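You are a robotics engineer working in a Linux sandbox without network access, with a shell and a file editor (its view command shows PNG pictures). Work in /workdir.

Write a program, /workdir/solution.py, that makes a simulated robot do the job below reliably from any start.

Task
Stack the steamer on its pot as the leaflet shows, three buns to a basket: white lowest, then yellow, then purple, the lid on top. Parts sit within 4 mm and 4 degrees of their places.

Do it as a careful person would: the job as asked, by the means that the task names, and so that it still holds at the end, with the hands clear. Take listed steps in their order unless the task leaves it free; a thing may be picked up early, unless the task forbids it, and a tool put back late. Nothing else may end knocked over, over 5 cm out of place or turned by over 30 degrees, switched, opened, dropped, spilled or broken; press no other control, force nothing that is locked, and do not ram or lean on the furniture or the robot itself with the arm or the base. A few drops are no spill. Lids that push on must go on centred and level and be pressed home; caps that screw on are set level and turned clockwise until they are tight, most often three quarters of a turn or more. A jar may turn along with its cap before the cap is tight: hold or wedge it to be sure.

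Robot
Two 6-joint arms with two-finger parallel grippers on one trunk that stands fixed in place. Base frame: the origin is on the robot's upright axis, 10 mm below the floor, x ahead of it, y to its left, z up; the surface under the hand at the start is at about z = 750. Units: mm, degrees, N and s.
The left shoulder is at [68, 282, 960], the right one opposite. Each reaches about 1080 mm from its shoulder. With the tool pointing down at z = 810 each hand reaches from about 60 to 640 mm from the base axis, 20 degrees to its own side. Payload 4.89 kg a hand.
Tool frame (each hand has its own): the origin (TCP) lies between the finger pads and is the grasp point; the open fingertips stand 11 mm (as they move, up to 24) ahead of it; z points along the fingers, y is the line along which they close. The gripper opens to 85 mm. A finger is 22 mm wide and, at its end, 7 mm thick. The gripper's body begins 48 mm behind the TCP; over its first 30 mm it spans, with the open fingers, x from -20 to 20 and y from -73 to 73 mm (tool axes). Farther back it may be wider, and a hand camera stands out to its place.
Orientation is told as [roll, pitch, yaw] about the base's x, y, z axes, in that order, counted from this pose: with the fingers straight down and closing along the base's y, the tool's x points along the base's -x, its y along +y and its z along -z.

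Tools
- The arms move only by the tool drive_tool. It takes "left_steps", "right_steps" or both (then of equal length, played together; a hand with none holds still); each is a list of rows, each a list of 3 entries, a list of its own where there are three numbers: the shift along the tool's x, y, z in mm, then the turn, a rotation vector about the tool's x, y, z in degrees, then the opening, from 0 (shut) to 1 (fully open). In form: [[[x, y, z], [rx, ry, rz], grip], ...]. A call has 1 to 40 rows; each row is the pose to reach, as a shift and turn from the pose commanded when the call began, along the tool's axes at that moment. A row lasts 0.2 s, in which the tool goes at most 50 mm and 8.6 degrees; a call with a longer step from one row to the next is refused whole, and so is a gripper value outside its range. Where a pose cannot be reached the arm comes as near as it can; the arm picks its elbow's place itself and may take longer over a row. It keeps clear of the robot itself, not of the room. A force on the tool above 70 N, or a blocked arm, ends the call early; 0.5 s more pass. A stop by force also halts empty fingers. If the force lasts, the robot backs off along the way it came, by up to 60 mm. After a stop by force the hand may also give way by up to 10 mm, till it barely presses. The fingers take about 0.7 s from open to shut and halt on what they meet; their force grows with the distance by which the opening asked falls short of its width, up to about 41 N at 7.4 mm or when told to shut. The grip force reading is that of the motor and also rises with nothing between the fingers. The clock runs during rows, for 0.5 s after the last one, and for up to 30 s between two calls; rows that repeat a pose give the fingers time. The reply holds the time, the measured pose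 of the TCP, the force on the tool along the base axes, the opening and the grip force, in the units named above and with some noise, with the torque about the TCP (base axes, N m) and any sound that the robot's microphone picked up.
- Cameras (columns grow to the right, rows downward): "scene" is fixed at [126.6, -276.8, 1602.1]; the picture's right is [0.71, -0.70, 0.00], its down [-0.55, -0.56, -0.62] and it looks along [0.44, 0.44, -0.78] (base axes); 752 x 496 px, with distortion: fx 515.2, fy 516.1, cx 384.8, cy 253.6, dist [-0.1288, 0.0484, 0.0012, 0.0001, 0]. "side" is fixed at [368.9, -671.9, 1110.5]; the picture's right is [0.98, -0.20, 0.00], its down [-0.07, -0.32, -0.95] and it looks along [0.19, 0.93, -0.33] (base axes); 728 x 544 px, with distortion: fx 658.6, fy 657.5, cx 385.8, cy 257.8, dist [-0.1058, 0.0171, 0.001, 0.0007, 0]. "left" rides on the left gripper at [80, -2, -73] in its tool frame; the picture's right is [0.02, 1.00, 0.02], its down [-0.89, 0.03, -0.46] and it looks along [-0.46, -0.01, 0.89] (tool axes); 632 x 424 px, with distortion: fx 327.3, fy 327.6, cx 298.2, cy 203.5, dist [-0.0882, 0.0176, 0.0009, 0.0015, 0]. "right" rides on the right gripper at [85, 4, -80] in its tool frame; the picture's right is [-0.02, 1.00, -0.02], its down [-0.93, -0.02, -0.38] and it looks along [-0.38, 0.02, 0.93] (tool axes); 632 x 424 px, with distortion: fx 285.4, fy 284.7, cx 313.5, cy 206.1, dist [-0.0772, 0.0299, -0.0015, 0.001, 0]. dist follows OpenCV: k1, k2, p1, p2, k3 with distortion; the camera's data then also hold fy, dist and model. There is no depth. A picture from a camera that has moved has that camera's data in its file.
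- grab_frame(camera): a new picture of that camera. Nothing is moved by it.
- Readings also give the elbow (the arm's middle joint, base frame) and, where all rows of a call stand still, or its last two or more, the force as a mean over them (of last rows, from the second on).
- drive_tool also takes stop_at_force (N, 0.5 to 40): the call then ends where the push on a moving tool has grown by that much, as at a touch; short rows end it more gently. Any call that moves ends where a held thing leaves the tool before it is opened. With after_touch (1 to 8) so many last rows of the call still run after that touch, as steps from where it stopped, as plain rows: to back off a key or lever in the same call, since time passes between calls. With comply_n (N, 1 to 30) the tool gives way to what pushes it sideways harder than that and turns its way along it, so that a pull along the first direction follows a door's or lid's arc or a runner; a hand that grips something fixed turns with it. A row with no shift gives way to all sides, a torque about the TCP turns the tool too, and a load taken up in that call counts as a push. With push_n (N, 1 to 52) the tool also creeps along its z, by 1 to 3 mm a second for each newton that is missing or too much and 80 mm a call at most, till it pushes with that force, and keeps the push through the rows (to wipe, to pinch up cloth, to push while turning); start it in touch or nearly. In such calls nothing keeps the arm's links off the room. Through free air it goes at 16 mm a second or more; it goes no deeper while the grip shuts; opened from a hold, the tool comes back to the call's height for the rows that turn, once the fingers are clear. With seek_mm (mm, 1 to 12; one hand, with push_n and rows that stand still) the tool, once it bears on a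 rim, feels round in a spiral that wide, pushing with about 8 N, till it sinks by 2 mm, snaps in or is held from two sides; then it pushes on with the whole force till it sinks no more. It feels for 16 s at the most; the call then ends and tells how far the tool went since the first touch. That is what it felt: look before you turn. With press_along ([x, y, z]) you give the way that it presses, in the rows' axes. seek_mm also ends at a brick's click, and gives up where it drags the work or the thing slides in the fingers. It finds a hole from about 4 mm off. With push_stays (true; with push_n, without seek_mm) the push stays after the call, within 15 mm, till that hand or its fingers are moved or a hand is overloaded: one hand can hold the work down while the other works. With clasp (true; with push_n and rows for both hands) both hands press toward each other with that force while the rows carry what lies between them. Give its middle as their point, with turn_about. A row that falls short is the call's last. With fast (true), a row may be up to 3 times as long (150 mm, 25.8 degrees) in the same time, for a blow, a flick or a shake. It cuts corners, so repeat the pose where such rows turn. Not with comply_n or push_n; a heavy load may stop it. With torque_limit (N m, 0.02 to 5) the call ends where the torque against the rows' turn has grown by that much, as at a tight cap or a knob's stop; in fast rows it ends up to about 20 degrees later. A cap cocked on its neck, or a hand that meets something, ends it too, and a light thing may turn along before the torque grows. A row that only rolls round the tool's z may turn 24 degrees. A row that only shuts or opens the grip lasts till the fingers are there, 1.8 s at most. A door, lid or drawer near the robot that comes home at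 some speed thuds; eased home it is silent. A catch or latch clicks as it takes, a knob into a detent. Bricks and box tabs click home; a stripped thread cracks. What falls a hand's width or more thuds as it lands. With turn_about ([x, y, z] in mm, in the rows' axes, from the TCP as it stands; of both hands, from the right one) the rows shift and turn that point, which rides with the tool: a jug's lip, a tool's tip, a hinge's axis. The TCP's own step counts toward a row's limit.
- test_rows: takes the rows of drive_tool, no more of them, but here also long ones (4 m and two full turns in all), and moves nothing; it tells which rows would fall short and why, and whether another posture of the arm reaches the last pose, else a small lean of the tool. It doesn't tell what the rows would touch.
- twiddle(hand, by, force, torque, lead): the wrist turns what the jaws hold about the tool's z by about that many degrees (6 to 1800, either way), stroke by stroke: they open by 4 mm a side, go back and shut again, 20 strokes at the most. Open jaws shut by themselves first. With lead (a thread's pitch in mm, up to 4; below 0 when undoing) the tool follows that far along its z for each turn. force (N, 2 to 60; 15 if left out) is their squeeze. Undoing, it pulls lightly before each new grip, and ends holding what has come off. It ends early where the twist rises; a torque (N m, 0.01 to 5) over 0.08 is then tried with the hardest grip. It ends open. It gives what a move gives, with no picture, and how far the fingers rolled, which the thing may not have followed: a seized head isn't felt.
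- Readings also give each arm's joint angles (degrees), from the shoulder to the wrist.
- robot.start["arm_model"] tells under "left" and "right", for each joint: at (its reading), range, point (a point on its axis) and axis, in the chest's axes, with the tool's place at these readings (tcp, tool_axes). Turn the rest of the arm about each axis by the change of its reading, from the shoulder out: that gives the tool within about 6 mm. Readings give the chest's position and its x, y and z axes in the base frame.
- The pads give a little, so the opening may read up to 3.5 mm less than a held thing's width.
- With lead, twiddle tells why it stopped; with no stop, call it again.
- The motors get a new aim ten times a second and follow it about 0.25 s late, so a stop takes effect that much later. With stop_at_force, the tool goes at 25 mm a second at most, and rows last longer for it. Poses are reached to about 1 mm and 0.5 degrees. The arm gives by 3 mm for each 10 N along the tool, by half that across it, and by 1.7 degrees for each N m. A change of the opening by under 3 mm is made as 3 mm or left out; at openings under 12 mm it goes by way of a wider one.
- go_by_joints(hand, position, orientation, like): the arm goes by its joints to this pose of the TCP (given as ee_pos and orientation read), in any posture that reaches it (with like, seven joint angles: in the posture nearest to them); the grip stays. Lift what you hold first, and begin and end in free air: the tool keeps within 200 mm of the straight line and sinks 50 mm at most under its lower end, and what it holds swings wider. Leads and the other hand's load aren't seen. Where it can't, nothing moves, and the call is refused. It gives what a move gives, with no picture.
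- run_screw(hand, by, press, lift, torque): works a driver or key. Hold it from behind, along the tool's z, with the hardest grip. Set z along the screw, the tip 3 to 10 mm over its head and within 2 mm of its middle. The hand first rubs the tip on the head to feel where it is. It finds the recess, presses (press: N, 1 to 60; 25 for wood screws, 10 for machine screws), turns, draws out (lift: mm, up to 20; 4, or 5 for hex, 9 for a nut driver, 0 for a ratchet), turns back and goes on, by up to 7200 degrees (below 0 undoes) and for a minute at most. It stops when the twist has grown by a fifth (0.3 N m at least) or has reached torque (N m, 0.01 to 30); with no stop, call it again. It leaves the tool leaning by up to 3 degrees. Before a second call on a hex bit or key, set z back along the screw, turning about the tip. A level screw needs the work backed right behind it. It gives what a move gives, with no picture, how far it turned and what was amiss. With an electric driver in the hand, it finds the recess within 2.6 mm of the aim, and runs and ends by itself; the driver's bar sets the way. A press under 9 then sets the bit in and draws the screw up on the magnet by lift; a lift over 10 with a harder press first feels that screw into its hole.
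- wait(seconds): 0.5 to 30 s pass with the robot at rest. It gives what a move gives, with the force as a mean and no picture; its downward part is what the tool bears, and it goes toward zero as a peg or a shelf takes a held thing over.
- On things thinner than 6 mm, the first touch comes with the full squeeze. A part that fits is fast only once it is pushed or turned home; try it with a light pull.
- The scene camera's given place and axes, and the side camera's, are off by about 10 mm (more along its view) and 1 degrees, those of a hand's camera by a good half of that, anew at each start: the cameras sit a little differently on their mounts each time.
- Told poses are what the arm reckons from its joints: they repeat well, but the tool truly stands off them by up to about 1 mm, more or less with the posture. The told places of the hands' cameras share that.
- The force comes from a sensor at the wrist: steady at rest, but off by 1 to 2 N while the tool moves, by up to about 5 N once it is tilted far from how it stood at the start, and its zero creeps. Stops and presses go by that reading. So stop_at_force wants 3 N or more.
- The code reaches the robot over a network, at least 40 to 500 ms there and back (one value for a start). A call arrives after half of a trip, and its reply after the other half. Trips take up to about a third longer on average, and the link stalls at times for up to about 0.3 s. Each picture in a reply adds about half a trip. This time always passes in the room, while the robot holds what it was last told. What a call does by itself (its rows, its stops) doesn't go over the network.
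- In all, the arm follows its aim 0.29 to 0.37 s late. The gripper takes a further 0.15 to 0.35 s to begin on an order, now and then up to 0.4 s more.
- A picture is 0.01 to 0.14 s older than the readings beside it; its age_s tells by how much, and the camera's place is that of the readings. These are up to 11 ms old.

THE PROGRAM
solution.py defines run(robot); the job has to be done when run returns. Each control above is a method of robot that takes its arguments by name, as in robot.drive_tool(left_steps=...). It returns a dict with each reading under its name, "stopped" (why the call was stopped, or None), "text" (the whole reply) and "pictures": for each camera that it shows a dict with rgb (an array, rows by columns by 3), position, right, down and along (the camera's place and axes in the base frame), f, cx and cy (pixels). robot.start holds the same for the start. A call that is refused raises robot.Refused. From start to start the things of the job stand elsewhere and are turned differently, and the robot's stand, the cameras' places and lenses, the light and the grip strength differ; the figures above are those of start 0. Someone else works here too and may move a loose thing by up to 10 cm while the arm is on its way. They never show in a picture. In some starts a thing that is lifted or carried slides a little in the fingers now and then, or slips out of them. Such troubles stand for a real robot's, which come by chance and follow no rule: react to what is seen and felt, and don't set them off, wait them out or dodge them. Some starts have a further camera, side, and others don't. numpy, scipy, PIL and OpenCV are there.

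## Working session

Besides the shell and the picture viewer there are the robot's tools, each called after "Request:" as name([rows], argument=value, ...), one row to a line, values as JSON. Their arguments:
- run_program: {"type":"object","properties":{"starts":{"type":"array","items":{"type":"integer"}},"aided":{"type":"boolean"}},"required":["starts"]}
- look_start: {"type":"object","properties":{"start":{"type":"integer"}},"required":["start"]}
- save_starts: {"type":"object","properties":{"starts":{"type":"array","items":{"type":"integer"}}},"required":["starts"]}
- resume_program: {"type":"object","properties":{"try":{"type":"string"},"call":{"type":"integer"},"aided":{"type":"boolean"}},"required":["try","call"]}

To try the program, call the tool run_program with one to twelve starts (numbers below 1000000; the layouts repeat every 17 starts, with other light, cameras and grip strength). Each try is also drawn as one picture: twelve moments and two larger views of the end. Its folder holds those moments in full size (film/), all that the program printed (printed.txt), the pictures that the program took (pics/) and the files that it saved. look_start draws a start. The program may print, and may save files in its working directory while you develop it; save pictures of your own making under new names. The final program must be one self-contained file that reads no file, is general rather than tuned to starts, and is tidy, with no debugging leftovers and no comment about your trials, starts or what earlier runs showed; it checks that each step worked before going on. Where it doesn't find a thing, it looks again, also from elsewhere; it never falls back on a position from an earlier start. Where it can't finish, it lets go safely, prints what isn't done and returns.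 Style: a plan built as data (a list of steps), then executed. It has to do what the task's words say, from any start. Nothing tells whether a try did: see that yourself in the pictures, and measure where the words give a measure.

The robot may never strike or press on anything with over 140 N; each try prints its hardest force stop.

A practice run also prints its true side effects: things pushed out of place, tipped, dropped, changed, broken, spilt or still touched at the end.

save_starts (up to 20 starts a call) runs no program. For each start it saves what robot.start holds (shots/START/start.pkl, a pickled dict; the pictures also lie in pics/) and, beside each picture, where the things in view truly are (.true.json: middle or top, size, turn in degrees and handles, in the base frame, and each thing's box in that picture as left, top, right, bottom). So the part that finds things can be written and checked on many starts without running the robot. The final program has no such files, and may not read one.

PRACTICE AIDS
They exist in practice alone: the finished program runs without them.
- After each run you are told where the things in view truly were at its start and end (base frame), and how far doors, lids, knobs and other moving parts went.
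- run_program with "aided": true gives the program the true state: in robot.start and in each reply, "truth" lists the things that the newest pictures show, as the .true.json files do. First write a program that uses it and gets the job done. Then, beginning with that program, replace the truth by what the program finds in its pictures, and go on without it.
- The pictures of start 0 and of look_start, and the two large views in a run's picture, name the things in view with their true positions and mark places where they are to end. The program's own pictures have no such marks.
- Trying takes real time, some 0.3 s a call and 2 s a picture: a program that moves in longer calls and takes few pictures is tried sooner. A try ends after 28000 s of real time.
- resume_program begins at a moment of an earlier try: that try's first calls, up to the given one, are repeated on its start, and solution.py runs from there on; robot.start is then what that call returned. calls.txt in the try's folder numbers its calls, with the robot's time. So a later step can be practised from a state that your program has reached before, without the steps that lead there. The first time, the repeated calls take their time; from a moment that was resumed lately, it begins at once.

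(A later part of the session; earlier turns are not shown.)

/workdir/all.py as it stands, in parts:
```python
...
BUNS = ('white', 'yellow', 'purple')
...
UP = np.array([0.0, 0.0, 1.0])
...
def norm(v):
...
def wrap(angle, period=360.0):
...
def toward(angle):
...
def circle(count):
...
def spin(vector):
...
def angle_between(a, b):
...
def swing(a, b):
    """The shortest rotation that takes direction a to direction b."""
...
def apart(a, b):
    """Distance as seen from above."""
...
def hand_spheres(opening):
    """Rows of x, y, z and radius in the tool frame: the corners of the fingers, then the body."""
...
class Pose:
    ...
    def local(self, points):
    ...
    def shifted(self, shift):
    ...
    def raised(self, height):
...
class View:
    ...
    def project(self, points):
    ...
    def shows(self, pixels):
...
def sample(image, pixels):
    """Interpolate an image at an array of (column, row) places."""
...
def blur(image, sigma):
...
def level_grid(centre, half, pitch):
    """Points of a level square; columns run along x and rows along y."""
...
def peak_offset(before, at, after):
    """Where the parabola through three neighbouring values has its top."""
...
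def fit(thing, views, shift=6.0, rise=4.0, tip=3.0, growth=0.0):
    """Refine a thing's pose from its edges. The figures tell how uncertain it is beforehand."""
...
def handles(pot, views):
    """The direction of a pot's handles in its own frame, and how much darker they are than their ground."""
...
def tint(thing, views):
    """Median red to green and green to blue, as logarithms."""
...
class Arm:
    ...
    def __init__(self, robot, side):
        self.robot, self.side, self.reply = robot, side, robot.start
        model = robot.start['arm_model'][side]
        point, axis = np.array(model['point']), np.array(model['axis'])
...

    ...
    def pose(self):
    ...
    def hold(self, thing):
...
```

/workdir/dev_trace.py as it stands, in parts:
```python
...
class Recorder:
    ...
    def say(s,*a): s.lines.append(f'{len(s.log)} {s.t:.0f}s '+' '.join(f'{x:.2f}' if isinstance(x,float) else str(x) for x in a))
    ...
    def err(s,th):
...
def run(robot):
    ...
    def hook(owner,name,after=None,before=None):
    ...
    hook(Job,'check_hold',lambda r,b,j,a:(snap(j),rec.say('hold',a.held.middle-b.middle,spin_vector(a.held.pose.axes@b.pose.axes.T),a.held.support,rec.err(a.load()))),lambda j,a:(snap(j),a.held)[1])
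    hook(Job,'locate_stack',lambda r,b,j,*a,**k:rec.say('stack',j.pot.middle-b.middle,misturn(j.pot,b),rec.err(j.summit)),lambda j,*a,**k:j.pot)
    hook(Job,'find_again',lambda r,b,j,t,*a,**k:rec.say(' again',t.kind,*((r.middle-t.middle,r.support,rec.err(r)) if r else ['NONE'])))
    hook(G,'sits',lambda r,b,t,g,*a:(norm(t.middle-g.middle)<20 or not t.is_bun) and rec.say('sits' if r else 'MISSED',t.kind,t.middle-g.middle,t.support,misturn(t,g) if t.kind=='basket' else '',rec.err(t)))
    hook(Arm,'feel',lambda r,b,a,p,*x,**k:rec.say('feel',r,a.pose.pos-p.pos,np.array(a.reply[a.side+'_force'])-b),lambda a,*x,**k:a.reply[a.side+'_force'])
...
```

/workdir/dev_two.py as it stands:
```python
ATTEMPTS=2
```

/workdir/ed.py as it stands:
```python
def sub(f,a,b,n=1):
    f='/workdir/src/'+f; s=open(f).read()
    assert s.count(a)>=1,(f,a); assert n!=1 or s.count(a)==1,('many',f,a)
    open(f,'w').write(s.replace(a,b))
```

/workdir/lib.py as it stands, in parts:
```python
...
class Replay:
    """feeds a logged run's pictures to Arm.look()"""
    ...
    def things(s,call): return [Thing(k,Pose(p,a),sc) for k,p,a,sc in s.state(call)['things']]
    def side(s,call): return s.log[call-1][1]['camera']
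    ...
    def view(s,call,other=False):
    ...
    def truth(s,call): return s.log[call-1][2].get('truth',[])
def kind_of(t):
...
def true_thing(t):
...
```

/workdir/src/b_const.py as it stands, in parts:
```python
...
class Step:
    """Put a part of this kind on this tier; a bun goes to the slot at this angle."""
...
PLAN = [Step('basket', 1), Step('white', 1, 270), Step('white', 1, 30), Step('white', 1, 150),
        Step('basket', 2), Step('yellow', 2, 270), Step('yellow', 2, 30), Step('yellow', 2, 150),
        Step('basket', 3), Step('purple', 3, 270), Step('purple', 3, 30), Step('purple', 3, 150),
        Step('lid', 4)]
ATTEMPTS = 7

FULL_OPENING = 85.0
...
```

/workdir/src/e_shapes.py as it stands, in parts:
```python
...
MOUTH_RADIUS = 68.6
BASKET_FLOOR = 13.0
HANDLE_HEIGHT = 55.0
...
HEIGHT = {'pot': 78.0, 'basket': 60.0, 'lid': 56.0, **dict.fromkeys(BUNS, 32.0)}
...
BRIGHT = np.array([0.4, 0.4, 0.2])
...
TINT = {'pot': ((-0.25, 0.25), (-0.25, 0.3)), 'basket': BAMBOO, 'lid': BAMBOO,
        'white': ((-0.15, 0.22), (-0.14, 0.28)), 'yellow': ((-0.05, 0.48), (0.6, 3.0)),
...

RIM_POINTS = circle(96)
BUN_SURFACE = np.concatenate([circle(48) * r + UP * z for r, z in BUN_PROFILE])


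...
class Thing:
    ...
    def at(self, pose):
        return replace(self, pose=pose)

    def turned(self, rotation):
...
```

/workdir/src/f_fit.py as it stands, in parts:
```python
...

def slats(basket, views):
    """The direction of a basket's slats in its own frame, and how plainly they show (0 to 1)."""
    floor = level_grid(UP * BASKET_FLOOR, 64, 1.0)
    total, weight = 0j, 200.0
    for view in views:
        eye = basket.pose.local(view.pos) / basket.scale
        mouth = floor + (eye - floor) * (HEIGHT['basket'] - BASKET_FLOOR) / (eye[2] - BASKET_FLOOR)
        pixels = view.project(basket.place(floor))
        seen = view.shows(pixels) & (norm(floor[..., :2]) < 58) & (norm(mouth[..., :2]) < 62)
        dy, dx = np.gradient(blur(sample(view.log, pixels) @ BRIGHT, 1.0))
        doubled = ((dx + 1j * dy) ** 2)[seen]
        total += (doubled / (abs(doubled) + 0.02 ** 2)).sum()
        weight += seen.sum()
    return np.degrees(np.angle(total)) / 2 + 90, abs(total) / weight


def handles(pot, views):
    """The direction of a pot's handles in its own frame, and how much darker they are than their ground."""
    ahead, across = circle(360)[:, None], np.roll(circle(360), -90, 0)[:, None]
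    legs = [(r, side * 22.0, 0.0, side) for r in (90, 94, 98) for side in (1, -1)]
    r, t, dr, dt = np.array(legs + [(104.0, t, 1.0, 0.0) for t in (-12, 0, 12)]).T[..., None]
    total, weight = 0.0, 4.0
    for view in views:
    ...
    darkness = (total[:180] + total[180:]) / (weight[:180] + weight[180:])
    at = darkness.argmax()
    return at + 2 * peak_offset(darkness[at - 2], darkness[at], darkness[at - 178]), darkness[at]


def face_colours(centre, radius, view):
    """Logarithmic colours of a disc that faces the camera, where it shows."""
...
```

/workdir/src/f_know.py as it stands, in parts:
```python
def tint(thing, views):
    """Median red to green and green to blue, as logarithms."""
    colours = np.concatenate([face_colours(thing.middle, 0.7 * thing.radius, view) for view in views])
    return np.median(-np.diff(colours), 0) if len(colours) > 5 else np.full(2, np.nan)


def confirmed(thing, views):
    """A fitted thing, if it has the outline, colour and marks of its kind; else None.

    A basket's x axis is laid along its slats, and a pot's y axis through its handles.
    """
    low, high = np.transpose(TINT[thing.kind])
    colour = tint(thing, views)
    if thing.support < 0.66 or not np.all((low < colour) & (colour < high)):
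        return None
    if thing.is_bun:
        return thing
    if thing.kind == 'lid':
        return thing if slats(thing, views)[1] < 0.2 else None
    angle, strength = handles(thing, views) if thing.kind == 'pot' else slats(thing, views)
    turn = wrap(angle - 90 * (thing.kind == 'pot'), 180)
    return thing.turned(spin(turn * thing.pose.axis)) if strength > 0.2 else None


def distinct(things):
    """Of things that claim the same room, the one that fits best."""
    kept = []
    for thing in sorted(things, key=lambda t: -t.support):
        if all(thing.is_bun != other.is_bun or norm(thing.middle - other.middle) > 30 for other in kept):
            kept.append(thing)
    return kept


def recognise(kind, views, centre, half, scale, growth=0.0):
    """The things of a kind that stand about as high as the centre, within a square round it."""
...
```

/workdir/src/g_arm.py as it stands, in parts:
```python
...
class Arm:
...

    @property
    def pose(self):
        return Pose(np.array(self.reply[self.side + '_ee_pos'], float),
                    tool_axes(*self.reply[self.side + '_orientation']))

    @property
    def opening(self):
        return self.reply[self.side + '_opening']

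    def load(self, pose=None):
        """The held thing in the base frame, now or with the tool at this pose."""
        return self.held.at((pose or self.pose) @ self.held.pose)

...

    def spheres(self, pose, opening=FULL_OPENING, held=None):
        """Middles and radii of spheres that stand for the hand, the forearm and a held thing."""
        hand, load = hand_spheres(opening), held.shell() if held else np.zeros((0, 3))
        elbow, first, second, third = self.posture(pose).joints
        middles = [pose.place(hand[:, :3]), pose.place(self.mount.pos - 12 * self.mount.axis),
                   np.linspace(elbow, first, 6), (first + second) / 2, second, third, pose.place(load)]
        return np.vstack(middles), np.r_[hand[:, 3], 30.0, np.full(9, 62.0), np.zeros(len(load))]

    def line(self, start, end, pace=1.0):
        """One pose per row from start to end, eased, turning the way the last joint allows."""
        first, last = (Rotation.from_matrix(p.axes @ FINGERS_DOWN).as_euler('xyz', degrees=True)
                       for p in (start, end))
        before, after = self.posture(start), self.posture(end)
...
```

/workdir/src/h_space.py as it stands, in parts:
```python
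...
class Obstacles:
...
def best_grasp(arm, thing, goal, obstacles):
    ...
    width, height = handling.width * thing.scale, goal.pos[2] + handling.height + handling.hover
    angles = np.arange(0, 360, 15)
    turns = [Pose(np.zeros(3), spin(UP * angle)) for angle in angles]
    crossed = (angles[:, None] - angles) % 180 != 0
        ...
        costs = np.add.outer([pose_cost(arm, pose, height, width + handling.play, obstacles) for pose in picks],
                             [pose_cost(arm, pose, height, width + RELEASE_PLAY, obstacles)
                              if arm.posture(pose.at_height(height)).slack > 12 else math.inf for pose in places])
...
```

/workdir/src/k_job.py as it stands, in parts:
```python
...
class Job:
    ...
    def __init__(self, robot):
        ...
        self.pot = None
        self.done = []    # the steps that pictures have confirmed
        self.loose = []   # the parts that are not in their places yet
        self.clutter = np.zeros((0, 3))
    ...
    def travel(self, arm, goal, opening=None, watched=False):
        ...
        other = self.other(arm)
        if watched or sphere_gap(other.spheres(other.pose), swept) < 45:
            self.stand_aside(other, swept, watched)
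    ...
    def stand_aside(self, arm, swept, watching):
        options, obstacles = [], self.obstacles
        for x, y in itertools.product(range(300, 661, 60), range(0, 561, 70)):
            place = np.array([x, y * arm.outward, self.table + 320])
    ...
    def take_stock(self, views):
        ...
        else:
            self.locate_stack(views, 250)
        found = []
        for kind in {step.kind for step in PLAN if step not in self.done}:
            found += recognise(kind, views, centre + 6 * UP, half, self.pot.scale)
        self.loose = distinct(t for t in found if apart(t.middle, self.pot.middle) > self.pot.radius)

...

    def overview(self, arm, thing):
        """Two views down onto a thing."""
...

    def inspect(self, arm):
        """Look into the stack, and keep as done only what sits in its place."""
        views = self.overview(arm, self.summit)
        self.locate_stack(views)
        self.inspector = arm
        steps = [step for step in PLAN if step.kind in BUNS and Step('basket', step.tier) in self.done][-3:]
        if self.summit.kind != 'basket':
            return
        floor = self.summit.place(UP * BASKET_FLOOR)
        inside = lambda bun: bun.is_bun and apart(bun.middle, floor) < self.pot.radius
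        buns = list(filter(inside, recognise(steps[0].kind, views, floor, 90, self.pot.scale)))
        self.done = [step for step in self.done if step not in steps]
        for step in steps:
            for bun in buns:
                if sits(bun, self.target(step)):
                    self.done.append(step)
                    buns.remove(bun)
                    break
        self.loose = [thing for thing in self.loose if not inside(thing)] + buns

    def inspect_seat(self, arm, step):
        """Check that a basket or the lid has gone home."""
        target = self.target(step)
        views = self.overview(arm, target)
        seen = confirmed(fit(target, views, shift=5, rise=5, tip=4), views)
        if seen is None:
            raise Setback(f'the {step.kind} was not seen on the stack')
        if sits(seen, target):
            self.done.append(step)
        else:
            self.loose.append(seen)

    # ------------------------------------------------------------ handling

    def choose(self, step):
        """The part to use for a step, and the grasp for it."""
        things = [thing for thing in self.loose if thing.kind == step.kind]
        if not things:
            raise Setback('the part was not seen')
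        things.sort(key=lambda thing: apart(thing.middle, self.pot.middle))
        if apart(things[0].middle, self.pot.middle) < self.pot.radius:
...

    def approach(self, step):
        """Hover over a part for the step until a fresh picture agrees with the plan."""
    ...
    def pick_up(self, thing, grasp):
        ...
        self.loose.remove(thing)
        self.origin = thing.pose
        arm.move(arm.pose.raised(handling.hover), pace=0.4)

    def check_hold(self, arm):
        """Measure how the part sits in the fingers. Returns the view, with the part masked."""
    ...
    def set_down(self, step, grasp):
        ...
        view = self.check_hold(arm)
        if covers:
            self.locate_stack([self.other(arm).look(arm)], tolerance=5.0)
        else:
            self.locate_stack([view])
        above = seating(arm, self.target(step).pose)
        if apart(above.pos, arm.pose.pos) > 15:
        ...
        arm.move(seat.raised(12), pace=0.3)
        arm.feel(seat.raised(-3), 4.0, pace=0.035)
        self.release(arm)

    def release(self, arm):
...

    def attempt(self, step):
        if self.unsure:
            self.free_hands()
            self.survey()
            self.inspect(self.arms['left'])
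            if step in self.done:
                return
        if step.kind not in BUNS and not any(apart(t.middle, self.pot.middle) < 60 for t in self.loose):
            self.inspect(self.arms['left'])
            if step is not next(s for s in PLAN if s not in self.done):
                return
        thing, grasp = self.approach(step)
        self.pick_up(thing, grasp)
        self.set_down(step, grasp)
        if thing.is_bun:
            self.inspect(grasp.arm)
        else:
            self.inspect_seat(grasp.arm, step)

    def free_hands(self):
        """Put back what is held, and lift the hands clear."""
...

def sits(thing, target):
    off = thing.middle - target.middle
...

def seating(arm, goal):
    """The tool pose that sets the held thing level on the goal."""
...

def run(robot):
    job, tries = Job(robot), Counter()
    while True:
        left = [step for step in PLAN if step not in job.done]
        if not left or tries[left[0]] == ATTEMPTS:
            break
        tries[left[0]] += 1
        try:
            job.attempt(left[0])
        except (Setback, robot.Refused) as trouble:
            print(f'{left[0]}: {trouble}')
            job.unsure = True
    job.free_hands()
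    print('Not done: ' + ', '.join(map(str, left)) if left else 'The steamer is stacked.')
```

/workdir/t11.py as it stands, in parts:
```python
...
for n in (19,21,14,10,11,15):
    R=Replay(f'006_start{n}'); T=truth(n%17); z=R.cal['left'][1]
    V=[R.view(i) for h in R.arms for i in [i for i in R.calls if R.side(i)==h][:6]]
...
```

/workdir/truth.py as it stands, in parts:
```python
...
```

View /workdir/v/m.png

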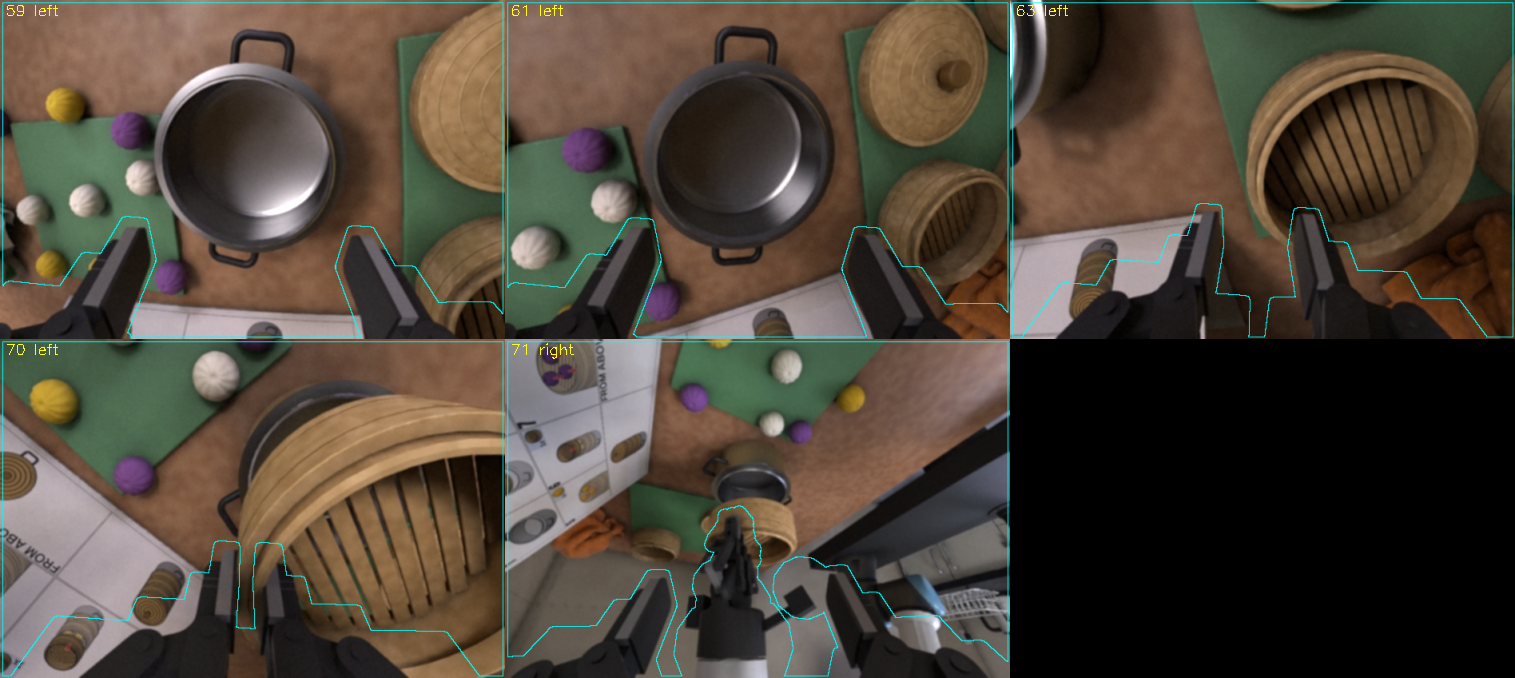

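```bash
cd /workdir && cat > t14.py <<'E'
from lib import *
R=Replay('008_start7')
for i in (121,123): print(repr(R.log[i-1][2]['text'][-420:]),'\n', [k for k in R.log[i-1][2] if 'left' not in k and 'right' not in k])
print(R.start['arm_model']['right'])
R=Replay('008_start0'); T=R.things(70); R.view(70); R.arms['left'].hold(T[-1]); v=R.view(71,True)
f=fit(T[0],[v],4,3,0); print(f.support,f.middle-T[0].middle,handles(f,[v]),tint(f,[v]))
E
python3 t14.py
```

```text
"_joint angles: [32.2, 51.1, 0.0, 43.0, 75.2, 83.4, 18.7]\nright_elbow: [336.1, -238.1, 1226.8]\nleft joints allow a turn about the tool's z of: [210.0, -10.0]\nthe left forearm leant on something, up to 19 N\nchest position: [0.1, -0.4, 960.0]\nchest axes: [[1.0, 0.0, 0.0], [0.0, 1.0, 0.0004], [0.0, -0.0004, 1.0]]\nstops so far: 1\nstopped in row 3 (left hand): the arm was blocked; the commanded pose is now the measured one" 
 ['stopped', 'text', 'time_s', 'chest position', 'chest axes', 'stops so far', 'truth', 'pictures']
"7]\nright_elbow: [342.0, -233.9, 1217.9]\nright hand out of reach, approached as far as the arm can: row 6 (row 6: the arm would meet the other arm; short by 5.0 mm and 0.0 degrees)\nright joints allow a turn about the tool's z of: [150.0, -190.0]\nthe left forearm leant on something, up to 9 N\nchest position: [0.0, -0.3, 960.0]\nchest axes: [[1.0, 0.0, 0.0001], [0.0, 1.0, 0.0003], [-0.0001, -0.0003, 1.0]]\nstops so far: 1" 
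 ['stopped', 'text', 'time_s', 'chest position', 'chest axes', 'stops so far', 'truth', 'pictures']
{'at': [-1.36, 14.1, 0.0, 86.67, 100.84, 89.96, -1.39], 'range': [[-170.0, 170.0], [-95.0, 112.0], [0.0, 0.0], [2.0, 164.0], [-66.0, 273.0], [-170.0, 170.0], [-175.0, 175.0]], 'point': [[60.0, -420.0, 0.0], [63.3, -282.0, 0.0], [63.3, -282.0, 0.0], [163.7, -415.5, 412.2], [548.7, -424.6, 339.0], [551.7, -297.6, 339.0], [651.8, -299.9, 239.1]], 'axis': [[0.0, 0.0, 1.0], [0.0237, 0.9997, 0.0], [0.0, 0.0, 0.0], [0.0237, 0.9997, 0.0], [-0.0237, -0.9997, 0.0], [-0.9997, 0.0237, -0.0012], [0.0013, 0.0007, -1.0]], 'slides': [False, False, False, False, False, False, False], 'tcp': [651.9, -299.8, 97.0], 'tool_axes': [[-1.0, -0.0005, -0.0013], [-0.0005, 1.0, 0.0007], [0.0013, 0.0007, -1.0]]}
0.9180327868852459 [-0.25  2.46 -1.23] (np.float64(91.70156052558738), np.float64(0.09435908680870413)) [ 0.01 -0.01]
```

```bash
cd /workdir && python3 - <<'E'
from ed import sub
import re
s=open('src/f_fit.py').read()
a=s.index('def slats('); b=s.index('def handles(')
s=s[:a]+'''def slats(basket, views):
    """The direction of a basket's slats in its own frame, and the share of its floor's pattern they explain."""
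    floor = level_grid(UP * BASKET_FLOOR, 66, 1.0)
    total, weight = 0.0, 0.0
    for view in views:
        eye = basket.pose.local(view.pos) / basket.scale
        mouth = floor + (eye - floor) * (HEIGHT['basket'] - BASKET_FLOOR) / (eye[2] - BASKET_FLOOR)
        pixels = view.project(basket.place(floor))
        seen = view.shows(pixels) & (norm(floor[..., :2]) < 62) & (norm(mouth[..., :2]) < 63)
        grey = sample(view.log, pixels) @ BRIGHT
        total = total + np.clip(grey - blur(grey, 3.0), -0.15, 0.15) * seen / norm(eye) ** 3
        weight = weight + seen / norm(eye) ** 3
    seen = weight > 0
    pattern, explained = total[seen] / weight[seen], np.zeros(180)
    for angle in range(180):
        stripe = (floor[seen] @ toward(angle + 90) + 70).astype(int)
        explained[angle] = np.sum(np.bincount(stripe, pattern) ** 2 / (np.bincount(stripe) + 10))
    angle, best = half_turn_peak(explained)
    return angle, best / (pattern @ pattern + 0.2)


'''+s[b:]
s=s.replace('''    at = darkness.argmax()
    return at + 2 * peak_offset(darkness[at - 2], darkness[at], darkness[at - 178]), darkness[at]
''','''    return half_turn_peak(darkness)
''')
s=s.replace('def slats(','''def half_turn_peak(scores):
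    """Place and height of the peak among scores for each degree of half a turn."""
    at = scores.argmax()
    return at + 2 * peak_offset(scores[at - 2], scores[at], scores[at - 178]), scores[at]


def slats(''')
open('src/f_fit.py','w').write(s)
sub('e_shapes.py','BASKET_FLOOR = 13.0','BASKET_FLOOR = 14.0')
E
cat > t15.py <<'E'
from lib import *
far=[];near=[];lid=[]; BS=[]
for n in (19,21,14,10,11,15,12):
    R=Replay(f'006_start{n}'); T=truth(n%17)
    V=[R.view(i) for h in R.arms for i in [i for i in R.calls if R.side(i)==h][:6]]; A=[R.view(i) for i in R.calls]
    s=np.mean([true_thing(t).scale for t in T if kind_of(t) in('pot','lid')])
    for t in T:
        k=kind_of(t)
        if k in('basket','lid'):
            b=fit(true_thing(t),V); a,st=slats(b,V); (far if k=='basket' else lid).append([wrap(a,180),st])
            for v in A:
                if k=='basket' and norm(v.pos-b.middle)<270 and v.shows(v.project(b.middle[None]))[0]: a,st=slats(fit(b,[v]),[v]); near.append([wrap(a,180),st])
        if k in BUNS and not t['tilt']:
            b=replace(true_thing(t),scale=s)
            for v in A:
                if norm(v.pos-b.middle)<270 and angle_between(b.middle-v.pos,v.axes[:,2])<30:
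                    f=fit(b,[v],2,.05,0,3)
                    if f.support>.8: BS.append([BUNS.index(k),f.scale/s,*(f.middle-b.middle)])
for x in(far,near,lid): x=np.array(x); print(len(x),x[:,0].std(),abs(x[:,0]).max(),x[:,1].min(),x[:,1].max())
BS=np.array(BS)
for k in range(3): x=BS[BS[:,0]==k]*[1,100,1,1,1]; print(len(x),x.mean(0),x.std(0))
R=Replay('008_start7')
for c in ([80,82],[101,103],[113],[116]):
    V=[R.view(i) for i in c]; t=[t for t in R.truth(c[0]) if kind_of(t)=='basket' and t['centre'][2]>840][0]
    print(slats(fit(true_thing(t),V),V))
E
python3 t15.py
```

```text
21 0.30397604734689954 0.6940310409240169 0.7513001913976274 0.8473179581398906
26 0.2405030946942113 0.7094672287318531 0.7756403121497678 0.8500106461798195
7 34.240712692843836 64.00291991706763 0.08189256212554859 0.12332561634172189
45 [  0.   100.01   0.25  -0.41   0.  ] [0.   0.59 0.49 0.55 0.07]
50 [  1.   100.16   0.49  -0.46   0.02] [0.   0.52 0.63 0.39 0.06]
51 [ 2.   99.8  -0.01 -0.24 -0.02] [0.   0.51 0.61 0.48 0.06]
(np.float64(0.17159371579012053), np.float64(0.7905666601650482))
(np.float64(-0.09668811229079236), np.float64(0.7896396705974215))
(np.float64(0.08028524662160566), np.float64(0.3062231162375238))
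(np.float64(-0.20436075974433204), np.float64(0.35294916294584))
```

```bash
cd /workdir && python3 - <<'E'
from ed import sub
def block(f,a,b,new):
    f='src/'+f; s=open(f).read(); i=s.index(a); j=s.index(b,i) if b else len(s); open(f,'w').write(s[:i]+new+s[j:])
open('ed.py','a').write('''
def block(f,a,b,new):
    f='/workdir/src/'+f; s=open(f).read(); i=s.index(a); j=s.index(b,i) if b else len(s); open(f,'w').write(s[:i]+new+s[j:])
''')
for t,c in enumerate(('white','yellow','purple'),1):
    sub('b_const.py',f"Step('{c}', {t}, 270), Step('{c}', {t}, 30), Step('{c}', {t}, 150)",f"Step('{c}', {t}, 150), Step('{c}', {t}, 270), Step('{c}', {t}, 30)")
sub('b_const.py','ATTEMPTS = 7\n','COVERS = [step for step in PLAN if step.kind not in BUNS]\nATTEMPTS = 8\n')
block('g_arm.py','    def spheres(','    def line(','''    def spheres(self, pose, opening=FULL_OPENING, held=None):
        """Middles and radii of spheres that stand for the hand, the arm and a held thing."""
        hand, load = hand_spheres(opening), held.shell() if held else np.zeros((0, 3))
        elbow, first, second, third = self.posture(pose).joints
        inward = second - first
        parts = [(pose.place(hand[:, :3]), hand[:, 3]), (pose.place(load), 0.0),
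                 ([pose.place(self.mount.pos - 12 * self.mount.axis)], 30.0),
                 (np.linspace(self.base, elbow, 6) + inward, 60.0), ([elbow + inward], 88.0),
                 (np.linspace(elbow, first, 6), 55.0), ([first, second, third], 70.0)]
        return np.vstack([m for m, _ in parts]), np.concatenate([np.broadcast_to(r, len(m)) for m, r in parts])

''')
block('f_know.py','def tint(','def distinct(','''def tint(thing, views):
    """Median red to green and green to blue, as logarithms; of a basket, those of its rim."""
    colours = []
    for view in views:
        if thing.kind == 'basket':
            points = thing.place(RIM_POINTS * 71 + UP * HEIGHT['basket'])
        else:
            points = thing.middle + 0.7 * thing.radius * DISC @ swing(UP, view.pos - thing.middle).T
        pixels = view.project(points)
        colours.extend(sample(view.log, pixels)[view.shows(pixels)])
    return np.median(-np.diff(colours), 0) if len(colours) > 5 else np.full(2, np.nan)


def confirmed(thing, views, expected=False):
    """A fitted thing, if it has the outline, colour and marks of its kind; else None.

    A thing that was expected there needs no marks. Where they show, a basket's x axis is laid
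    along its slats, and a pot's y axis through its handles.
    """
    low, high = np.transpose(TINT[thing.kind])
    colour = tint(thing, views)
    if thing.support < 0.66 or not np.all((low < colour) & (colour < high)):
        return None
    if thing.is_bun:
        return thing
    angle, strength = handles(thing, views) if thing.kind == 'pot' else slats(thing, views)
    if strength < 0.22:
        return thing if expected or thing.kind == 'lid' else None
    if thing.kind == 'lid':
        return None
    return thing.turned(spin(wrap(angle - 90 * (thing.kind == 'pot'), 180) * thing.pose.axis))


''')
block('f_fit.py','def face_colours(',None,'')
sub('e_shapes.py','RIM_POINTS = circle(96)\n','RIM_POINTS = circle(96)\nDISC = np.concatenate([circle(6) * 0.3, circle(12) * 0.65, circle(18)])\n')
sub('k_job.py','''        self.done = []    # the steps that pictures have confirmed
        self.loose = []   #''','''        self.tiers = 0     # how many baskets, and the lid, lie on the pot
        self.done = set()  # the steps that pictures have confirmed
        self.loose = []    #''')
block('k_job.py','''    @property
    def summit''','''    @property
    def obstacles''','''    @property
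    def summit(self):
        return self.target(COVERS[self.tiers - 1]) if self.tiers else self.pot

    @property
    def todo(self):
        return [step for step in PLAN if step not in self.done]

    def on_stack(self, thing):
        return apart(thing.middle, self.pot.middle) < self.pot.radius

''')
sub('k_job.py','range(300, 661, 60), range(0, 561, 70)','range(380, 741, 60), range(70, 561, 70)')
sub('k_job.py',"other.spheres(other.pose), swept) < 45","other.spheres(other.pose), swept) < 40")
sub('k_job.py','''            self.locate_stack(views, 250)
''','''            self.count_tiers(views)
''')
sub('k_job.py',"{step.kind for step in PLAN if step not in self.done}","dict.fromkeys(step.kind for step in self.todo)")
block('k_job.py','        self.loose = distinct(t for','    def overview(','''        self.loose = distinct(thing for thing in found if not self.on_stack(thing))

    def count_tiers(self, views):
        """Find the stack again; a part may have fallen onto it or off it."""
        before = self.tiers
        for self.tiers in range(min(before + 1, len(COVERS)), max(before - 2, -1), -1):
            seen = self.find_again(self.summit, views, 250)
            if seen is not None:
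                self.done = {step for step in self.done if step.tier <= self.tiers}
                if lies_level(seen, self.summit):
                    self.follow_stack(seen)
                return
        self.tiers = before
        raise Setback('the stack was not seen')

    def find_again(self, thing, views, half=130):
        """The thing as the views show it, where it was or nearby; None if they do not."""
        again = fit(thing, views, shift=4, rise=3, tip=0 if thing.kind == 'pot' else 2.5)
        found = [confirmed(again, views, expected=True)]
        if found[0] is None:
            others = [t for t in self.stack + self.loose if t.kind == thing.kind and apart(t.middle, thing.middle) > 5]
            found = [new for new in recognise(thing.kind, views, thing.pose.pos, half, thing.scale)
                     if all(norm(new.middle - t.middle) > 15 for t in others)]
        return min((new for new in found if abs(new.middle[2] - thing.middle[2]) < 22),
                   key=lambda new: apart(new.middle, thing.middle), default=None)

    def see_summit(self, views):
        seen = self.find_again(self.summit, views)
        if seen is None:
            raise Setback('the top of the stack was not seen')
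        return seen

    def follow_stack(self, seen):
        """Bring the stack's pose up to date from its topmost part."""
        shift = seen.middle - self.summit.middle
        turn = misturn(seen, self.summit) if seen.kind == 'pot' or norm(shift) > 6 else 0.0
        self.pot = self.pot.at(self.pot.pose.shifted(shift)).turned(spin(UP * turn))

''')
block('k_job.py','    def inspect(','    def approach(','''    def inspect(self, arm):
        """Look at the top tier, and count as done only what sits in its place."""
        views = self.overview(arm, self.summit)
        seen, self.inspector = self.see_summit(views), arm
        steps = [step for step in PLAN if step.tier == self.tiers]
        self.done -= set(steps)
        self.loose = [thing for thing in self.loose if not self.on_stack(thing)]
        if self.tiers and not is_seated(seen, self.summit):
            self.loose.append(seen)
            return
        self.follow_stack(seen)
        self.done.update(steps[:1])
        if len(steps) > 1:
            floor = self.summit.place(UP * BASKET_FLOOR)
            for bun in filter(self.on_stack, recognise(steps[1].kind, views, floor, 90, self.pot.scale)):
                step = next((step for step in steps[1:] if fills_slot(bun, self.target(step))), None)
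                if step:
                    self.done.add(step)
                else:
                    self.loose.append(bun)

    # ------------------------------------------------------------ handling

    def choose(self, step):
        """The part to use for a step, and the grasp for it.

        A bun that is already in the basket is passed on to a slot that is hard to reach otherwise.
        """
        things = sorted((thing for thing in self.loose if thing.kind == step.kind),
                        key=lambda thing: apart(thing.middle, self.pot.middle))
        if not things:
            raise Setback('the part was not seen')
        sources = [(thing, None) for thing in things[:1 if self.on_stack(things[0]) else None]]
        if step.kind in BUNS:
            sources += [(self.target(s), s) for s in PLAN[:PLAN.index(step)] if s.kind == step.kind]
        options, goal, obstacles = [], self.target(step).pose, self.obstacles
        sides = ('right', 'left') if step.kind in BUNS else ('left', 'right')
        for side, (thing, vacated) in itertools.product(sides, sources):
            grasp = best_grasp(self.arms[side], thing, goal, obstacles)
            options.append((grasp.cost + 15 * sides.index(side) + 40 * bool(vacated), thing, vacated, grasp))
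            if options[-1][0] < 40:
                break
        cost, thing, vacated, grasp = min(options, key=lambda option: option[0])
        if cost > 600:
            raise Setback('no hand can get at the part')
        if vacated:
            self.done.remove(vacated)
            self.loose.append(thing)
        return thing, grasp

''')
sub('k_job.py','''        self.origin = thing.pose
''','''        self.origin = thing.pose
        if self.on_stack(thing) and not thing.is_bun:
            self.tiers -= 1
''')
sub('k_job.py','''        if covers:
            self.locate_stack([self.other(arm).look(arm)], tolerance=5.0)
        else:
            self.locate_stack([view])
''','''        seen = self.see_summit([self.other(arm).look(arm) if covers else view])
        if not covers or apart(seen.middle, self.summit.middle) > 5:
            self.follow_stack(seen)
''')
sub('k_job.py','''        arm.feel(seat.raised(-3), 4.0, pace=0.035)
''','''        arm.feel(seat.raised(-3), 4.0, pace=0.035)
        self.tiers += covers
''')
block('k_job.py','    def attempt(','    def free_hands(','''    def attempt(self, step):
        thing, grasp = self.approach(step)
        self.pick_up(thing, grasp)
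        self.set_down(step, grasp)
        self.inspect(grasp.arm)

    def advance(self):
        """Make sure of how things stand, then try the first step that is not done."""
        if self.unsure:
            self.free_hands()
            self.survey()
        if self.inspector is None or (self.todo[0] in COVERS and self.inspector.side != 'left'):
            self.inspect(self.arms['left'])
        if self.todo:
            self.attempt(self.todo[0])

''')
block('k_job.py','def sits(','def seating(','''def lies_level(thing, target):
    return thing.tilt < 1.8 and abs(thing.middle[2] - target.middle[2]) < 4.0


def is_seated(thing, target):
    """Whether a basket or lid has gone home. If it is level but far off, the whole stack was moved."""
    square = abs(misturn(thing, target)) < 2.5 or apart(thing.middle, target.middle) > 6
    return lies_level(thing, target) and square


def fills_slot(bun, target):
    return apart(bun.middle, target.middle) < 2.6 and abs(bun.middle[2] - target.middle[2]) < 5.0


''')
block('k_job.py','def run(',None,'''def run(robot):
    job, tries = Job(robot), Counter()
    while job.todo and tries[job.todo[0]] < ATTEMPTS:
        step = job.todo[0]
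        tries[step] += 1
        try:
            job.advance()
        except (Setback, robot.Refused) as trouble:
            print(f'{step}: {trouble}')
            job.unsure = True
    try:
        job.free_hands()
    except (Setback, robot.Refused) as trouble:
        print(f'clearing the hands: {trouble}')
    print('Not done: ' + ', '.join(map(str, job.todo)) if job.todo else 'The steamer is stacked.')
''')
sub('h_space.py','''    angles = np.arange(0, 360, 15)
''','''    rest = Obstacles([t for t in obstacles.things if norm(t.middle - thing.middle) > 1], obstacles.clutter.data,
                     obstacles.table)
    angles = np.arange(0, 360, 15)
''')
sub('h_space.py','width + RELEASE_PLAY, obstacles)','width + RELEASE_PLAY, rest)')
s=open('dev_trace.py').read()
s=s.replace("hook(Job,'locate_stack',lambda r,b,j,*a,**k:rec.say('stack',j.pot.middle-b.middle,misturn(j.pot,b),rec.err(j.summit)),lambda j,*a,**k:j.pot)","hook(Job,'stand_aside',lambda r,b,j,a,sw,w:rec.say('aside',a.side,a.pose.pos.round(),round(sphere_gap(a.spheres(a.pose),sw)),round(a.posture(a.pose).exposure)))")
s=s.replace("    hook(G,'sits',","    for nm in('is_seated','fills_slot'): hook(G,nm,")
s=s.replace("            return r\n        return call","            for l in r.get('text','').split('\\n'):\n                if l and name!='grab_frame' and not l.startswith(('left_','right_','time_s','chest','stop')) and 'joints allow' not in l: s.say('TEXT',l[:200])\n            return r\n        return call")
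open('dev_trace.py','w').write(s)
E
echo "ATTEMPTS=3" > dev_two.py; ./mk.sh dev_trace.py dev_two.py
```

```text
1397 solution.py
```

Request:
run_program(starts=[0,4,14], aided=true)

```text
start 0: the program ran to its end; ended at 669 s after 377 calls; force stops 0; side effects: none; picture: runs/009_start0/film.png
truly, at the start (base frame, mm): steamer pot middle [571.0, 146.0, 787.0], turned -108.0 degrees; bamboo steamer basket middle [743.0, 553.0, 787.0], turned 101.0 degrees; frozen white bun middle [602.0, -69.0, 772.0], turned -79.0 degrees; frozen white bun middle [609.0, -171.0, 772.0], turned -3.0 degrees; frozen white bun middle [582.0, 22.0, 772.0], turned 179.0 degrees; bamboo steamer basket middle [485.0, 524.0, 786.0], turned -159.0 degrees; frozen yellow bun middle [485.0, -64.0, 768.0], turned -52.0 degrees; frozen yellow bun middle [701.0, -79.0, 772.0], turned 97.0 degrees; frozen yellow bun middle [695.0, -176.0, 772.0], turned -27.0 degrees; bamboo steamer basket middle [734.0, 367.0, 787.0], turned 15.0 degrees; frozen purple bun middle [483.0, -202.0, 765.0], turned -72.0 degrees; frozen purple bun middle [529.0, 18.0, 772.0], turned 35.0 degrees; frozen purple bun middle [711.0, 20.0, 772.0], turned -91.0 degrees; bamboo steamer lid middle [554.0, 364.0, 785.0], turned -143.0 degrees; green bun board middle [619.0, -78.0, 754.0], turned -97.0 degrees; tea towel middle [664.0, -332.0, 774.0], its own corners [[639.0, -256.0, 751.0], [594.0, -329.0, 761.0], [715.0, -391.0, 773.0], [662.0, -386.0, 819.0]], 15% lying open
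truly, at the end (base frame, mm): steamer pot middle [571.0, 146.0, 787.0], turned -108.0 degrees; bamboo steamer basket middle [571.0, 147.0, 943.0], turned 72.0 degrees; frozen white bun middle [540.0, 158.0, 845.0], turned -112.0 degrees; frozen white bun middle [579.0, 115.0, 845.0], turned 69.0 degrees; frozen white bun middle [597.0, 170.0, 845.0], turned 71.0 degrees; bamboo steamer basket middle [572.0, 147.0, 894.0], turned 73.0 degrees; frozen yellow bun middle [597.0, 170.0, 894.0], turned -13.0 degrees; frozen yellow bun middle [539.0, 157.0, 894.0], turned 63.0 degrees; frozen yellow bun middle [579.0, 114.0, 894.0], turned 60.0 degrees; bamboo steamer basket middle [572.0, 147.0, 845.0], turned 71.0 degrees; frozen purple bun middle [578.0, 114.0, 943.0], turned 14.0 degrees; frozen purple bun middle [595.0, 170.0, 943.0], turned 47.0 degrees; frozen purple bun middle [539.0, 157.0, 943.0], turned -79.0 degrees; bamboo steamer lid middle [571.0, 147.0, 990.0], turned -176.0 degrees; green bun board middle [619.0, -78.0, 754.0], turned -97.0 degrees; bun steamer leaflet middle [864.0, 22.0, 883.0], turned -92.0 degrees

start 4: the program ran to its end; ended at 696 s after 365 calls; force stops 0; side effects: none; picture: runs/009_start4/film.png
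truly, at the start (base frame, mm): steamer pot middle [818.0, 145.0, 788.0], turned -144.0 degrees; bamboo steamer basket middle [865.0, 309.0, 788.0], turned 15.0 degrees; frozen white bun middle [517.0, 95.0, 765.0], turned 158.0 degrees; frozen white bun middle [555.0, -174.0, 769.0], turned 160.0 degrees; frozen white bun middle [773.0, -88.0, 773.0], turned -174.0 degrees; bamboo steamer basket middle [924.0, 510.0, 788.0], turned -139.0 degrees; frozen yellow bun middle [717.0, -143.0, 773.0], turned -75.0 degrees; frozen yellow bun middle [719.0, -18.0, 773.0], turned -13.0 degrees; frozen yellow bun middle [673.0, -201.0, 773.0], turned 9.0 degrees; bamboo steamer basket middle [1020.0, 222.0, 788.0], turned -56.0 degrees; frozen purple bun middle [511.0, -109.0, 769.0], turned 161.0 degrees; frozen purple bun middle [693.0, -86.0, 773.0], turned 16.0 degrees; frozen purple bun middle [630.0, -55.0, 773.0], turned 178.0 degrees; bamboo steamer lid middle [1124.0, 387.0, 786.0], turned -111.0 degrees; tea towel middle [589.0, -310.0, 773.0], its own corners [[610.0, -232.0, 750.0], [533.0, -270.0, 760.0], [601.0, -387.0, 772.0], [559.0, -355.0, 818.0]], 15% lying open; green bun board middle [681.0, -102.0, 753.0], turned -127.0 degrees
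truly, at the end (base frame, mm): steamer pot middle [818.0, 145.0, 788.0], turned -144.0 degrees; bamboo steamer basket middle [818.0, 145.0, 849.0], turned 36.0 degrees; frozen white bun middle [798.0, 174.0, 849.0], turned 118.0 degrees; frozen white bun middle [802.0, 112.0, 849.0], turned -60.0 degrees; frozen white bun middle [853.0, 149.0, 849.0], turned -63.0 degrees; bamboo steamer basket middle [819.0, 146.0, 954.0], turned -144.0 degrees; frozen yellow bun middle [799.0, 175.0, 902.0], turned 155.0 degrees; frozen yellow bun middle [855.0, 150.0, 902.0], turned -158.0 degrees; frozen yellow bun middle [804.0, 113.0, 902.0], turned 17.0 degrees; bamboo steamer basket middle [819.0, 146.0, 902.0], turned -143.0 degrees; frozen purple bun middle [641.0, -254.0, 767.0], turned -127.0 degrees; frozen purple bun middle [856.0, 149.0, 954.0], turned -160.0 degrees; frozen purple bun middle [798.0, 174.0, 954.0], turned 151.0 degrees; bamboo steamer lid middle [1124.0, 387.0, 786.0], turned -111.0 degrees; tea towel middle [589.0, -310.0, 772.0], its own corners [[610.0, -232.0, 750.0], [532.0, -267.0, 756.0], [602.0, -388.0, 767.0], [564.0, -357.0, 818.0]], 15% lying open; green bun board middle [677.0, -103.0, 753.0], turned -126.0 degrees

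start 14: the program ran to its end; ended at 784 s after 384 calls; force stops 0; side effects: none; picture: runs/009_start14/film.png
truly, at the start (base frame, mm): steamer pot middle [727.0, 154.0, 776.0], turned -83.0 degrees; bamboo steamer basket middle [636.0, 562.0, 775.0], turned 25.0 degrees; frozen white bun middle [733.0, -174.0, 761.0], turned 62.0 degrees; frozen white bun middle [808.0, -70.0, 761.0], turned 92.0 degrees; frozen white bun middle [670.0, -152.0, 761.0], turned -109.0 degrees; bamboo steamer basket middle [894.0, 627.0, 775.0], turned 23.0 degrees; frozen yellow bun middle [669.0, -95.0, 761.0], turned 54.0 degrees; frozen yellow bun middle [734.0, -106.0, 761.0], turned 8.0 degrees; frozen yellow bun middle [869.0, -182.0, 761.0], turned -141.0 degrees; bamboo steamer basket middle [888.0, 356.0, 775.0], turned -25.0 degrees; frozen purple bun middle [745.0, 15.0, 761.0], turned -130.0 degrees; frozen purple bun middle [692.0, -41.0, 761.0], turned -39.0 degrees; frozen purple bun middle [894.0, 37.0, 753.0], turned -126.0 degrees; bamboo steamer lid middle [694.0, 380.0, 773.0], turned -114.0 degrees; green basket board middle [802.0, 458.0, 740.0], turned -94.0 degrees; green bun board middle [759.0, -89.0, 740.0], turned -90.0 degrees
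truly, at the end (base frame, mm): steamer pot middle [727.0, 154.0, 776.0], turned -83.0 degrees; bamboo steamer basket middle [725.0, 152.0, 893.0], turned 98.0 degrees; frozen white bun middle [748.0, 124.0, 839.0], turned -141.0 degrees; frozen white bun middle [739.0, 187.0, 839.0], turned 9.0 degrees; frozen white bun middle [689.0, 149.0, 839.0], turned -58.0 degrees; bamboo steamer basket middle [724.0, 151.0, 946.0], turned 96.0 degrees; frozen yellow bun middle [739.0, 185.0, 893.0], turned -89.0 degrees; frozen yellow bun middle [689.0, 147.0, 893.0], turned -31.0 degrees; frozen yellow bun middle [747.0, 122.0, 893.0], turned 59.0 degrees; bamboo steamer basket middle [726.0, 153.0, 839.0], turned -83.0 degrees; frozen purple bun middle [688.0, 147.0, 946.0], turned 13.0 degrees; frozen purple bun middle [746.0, 122.0, 946.0], turned -166.0 degrees; frozen purple bun middle [739.0, 186.0, 946.0], turned -90.0 degrees; bamboo steamer lid middle [723.0, 151.0, 998.0], turned -137.0 degrees; green bun board middle [759.0, -89.0, 740.0], turned -90.0 degrees; bun steamer leaflet middle [1036.0, 48.0, 869.0], turned -94.0 degrees
```

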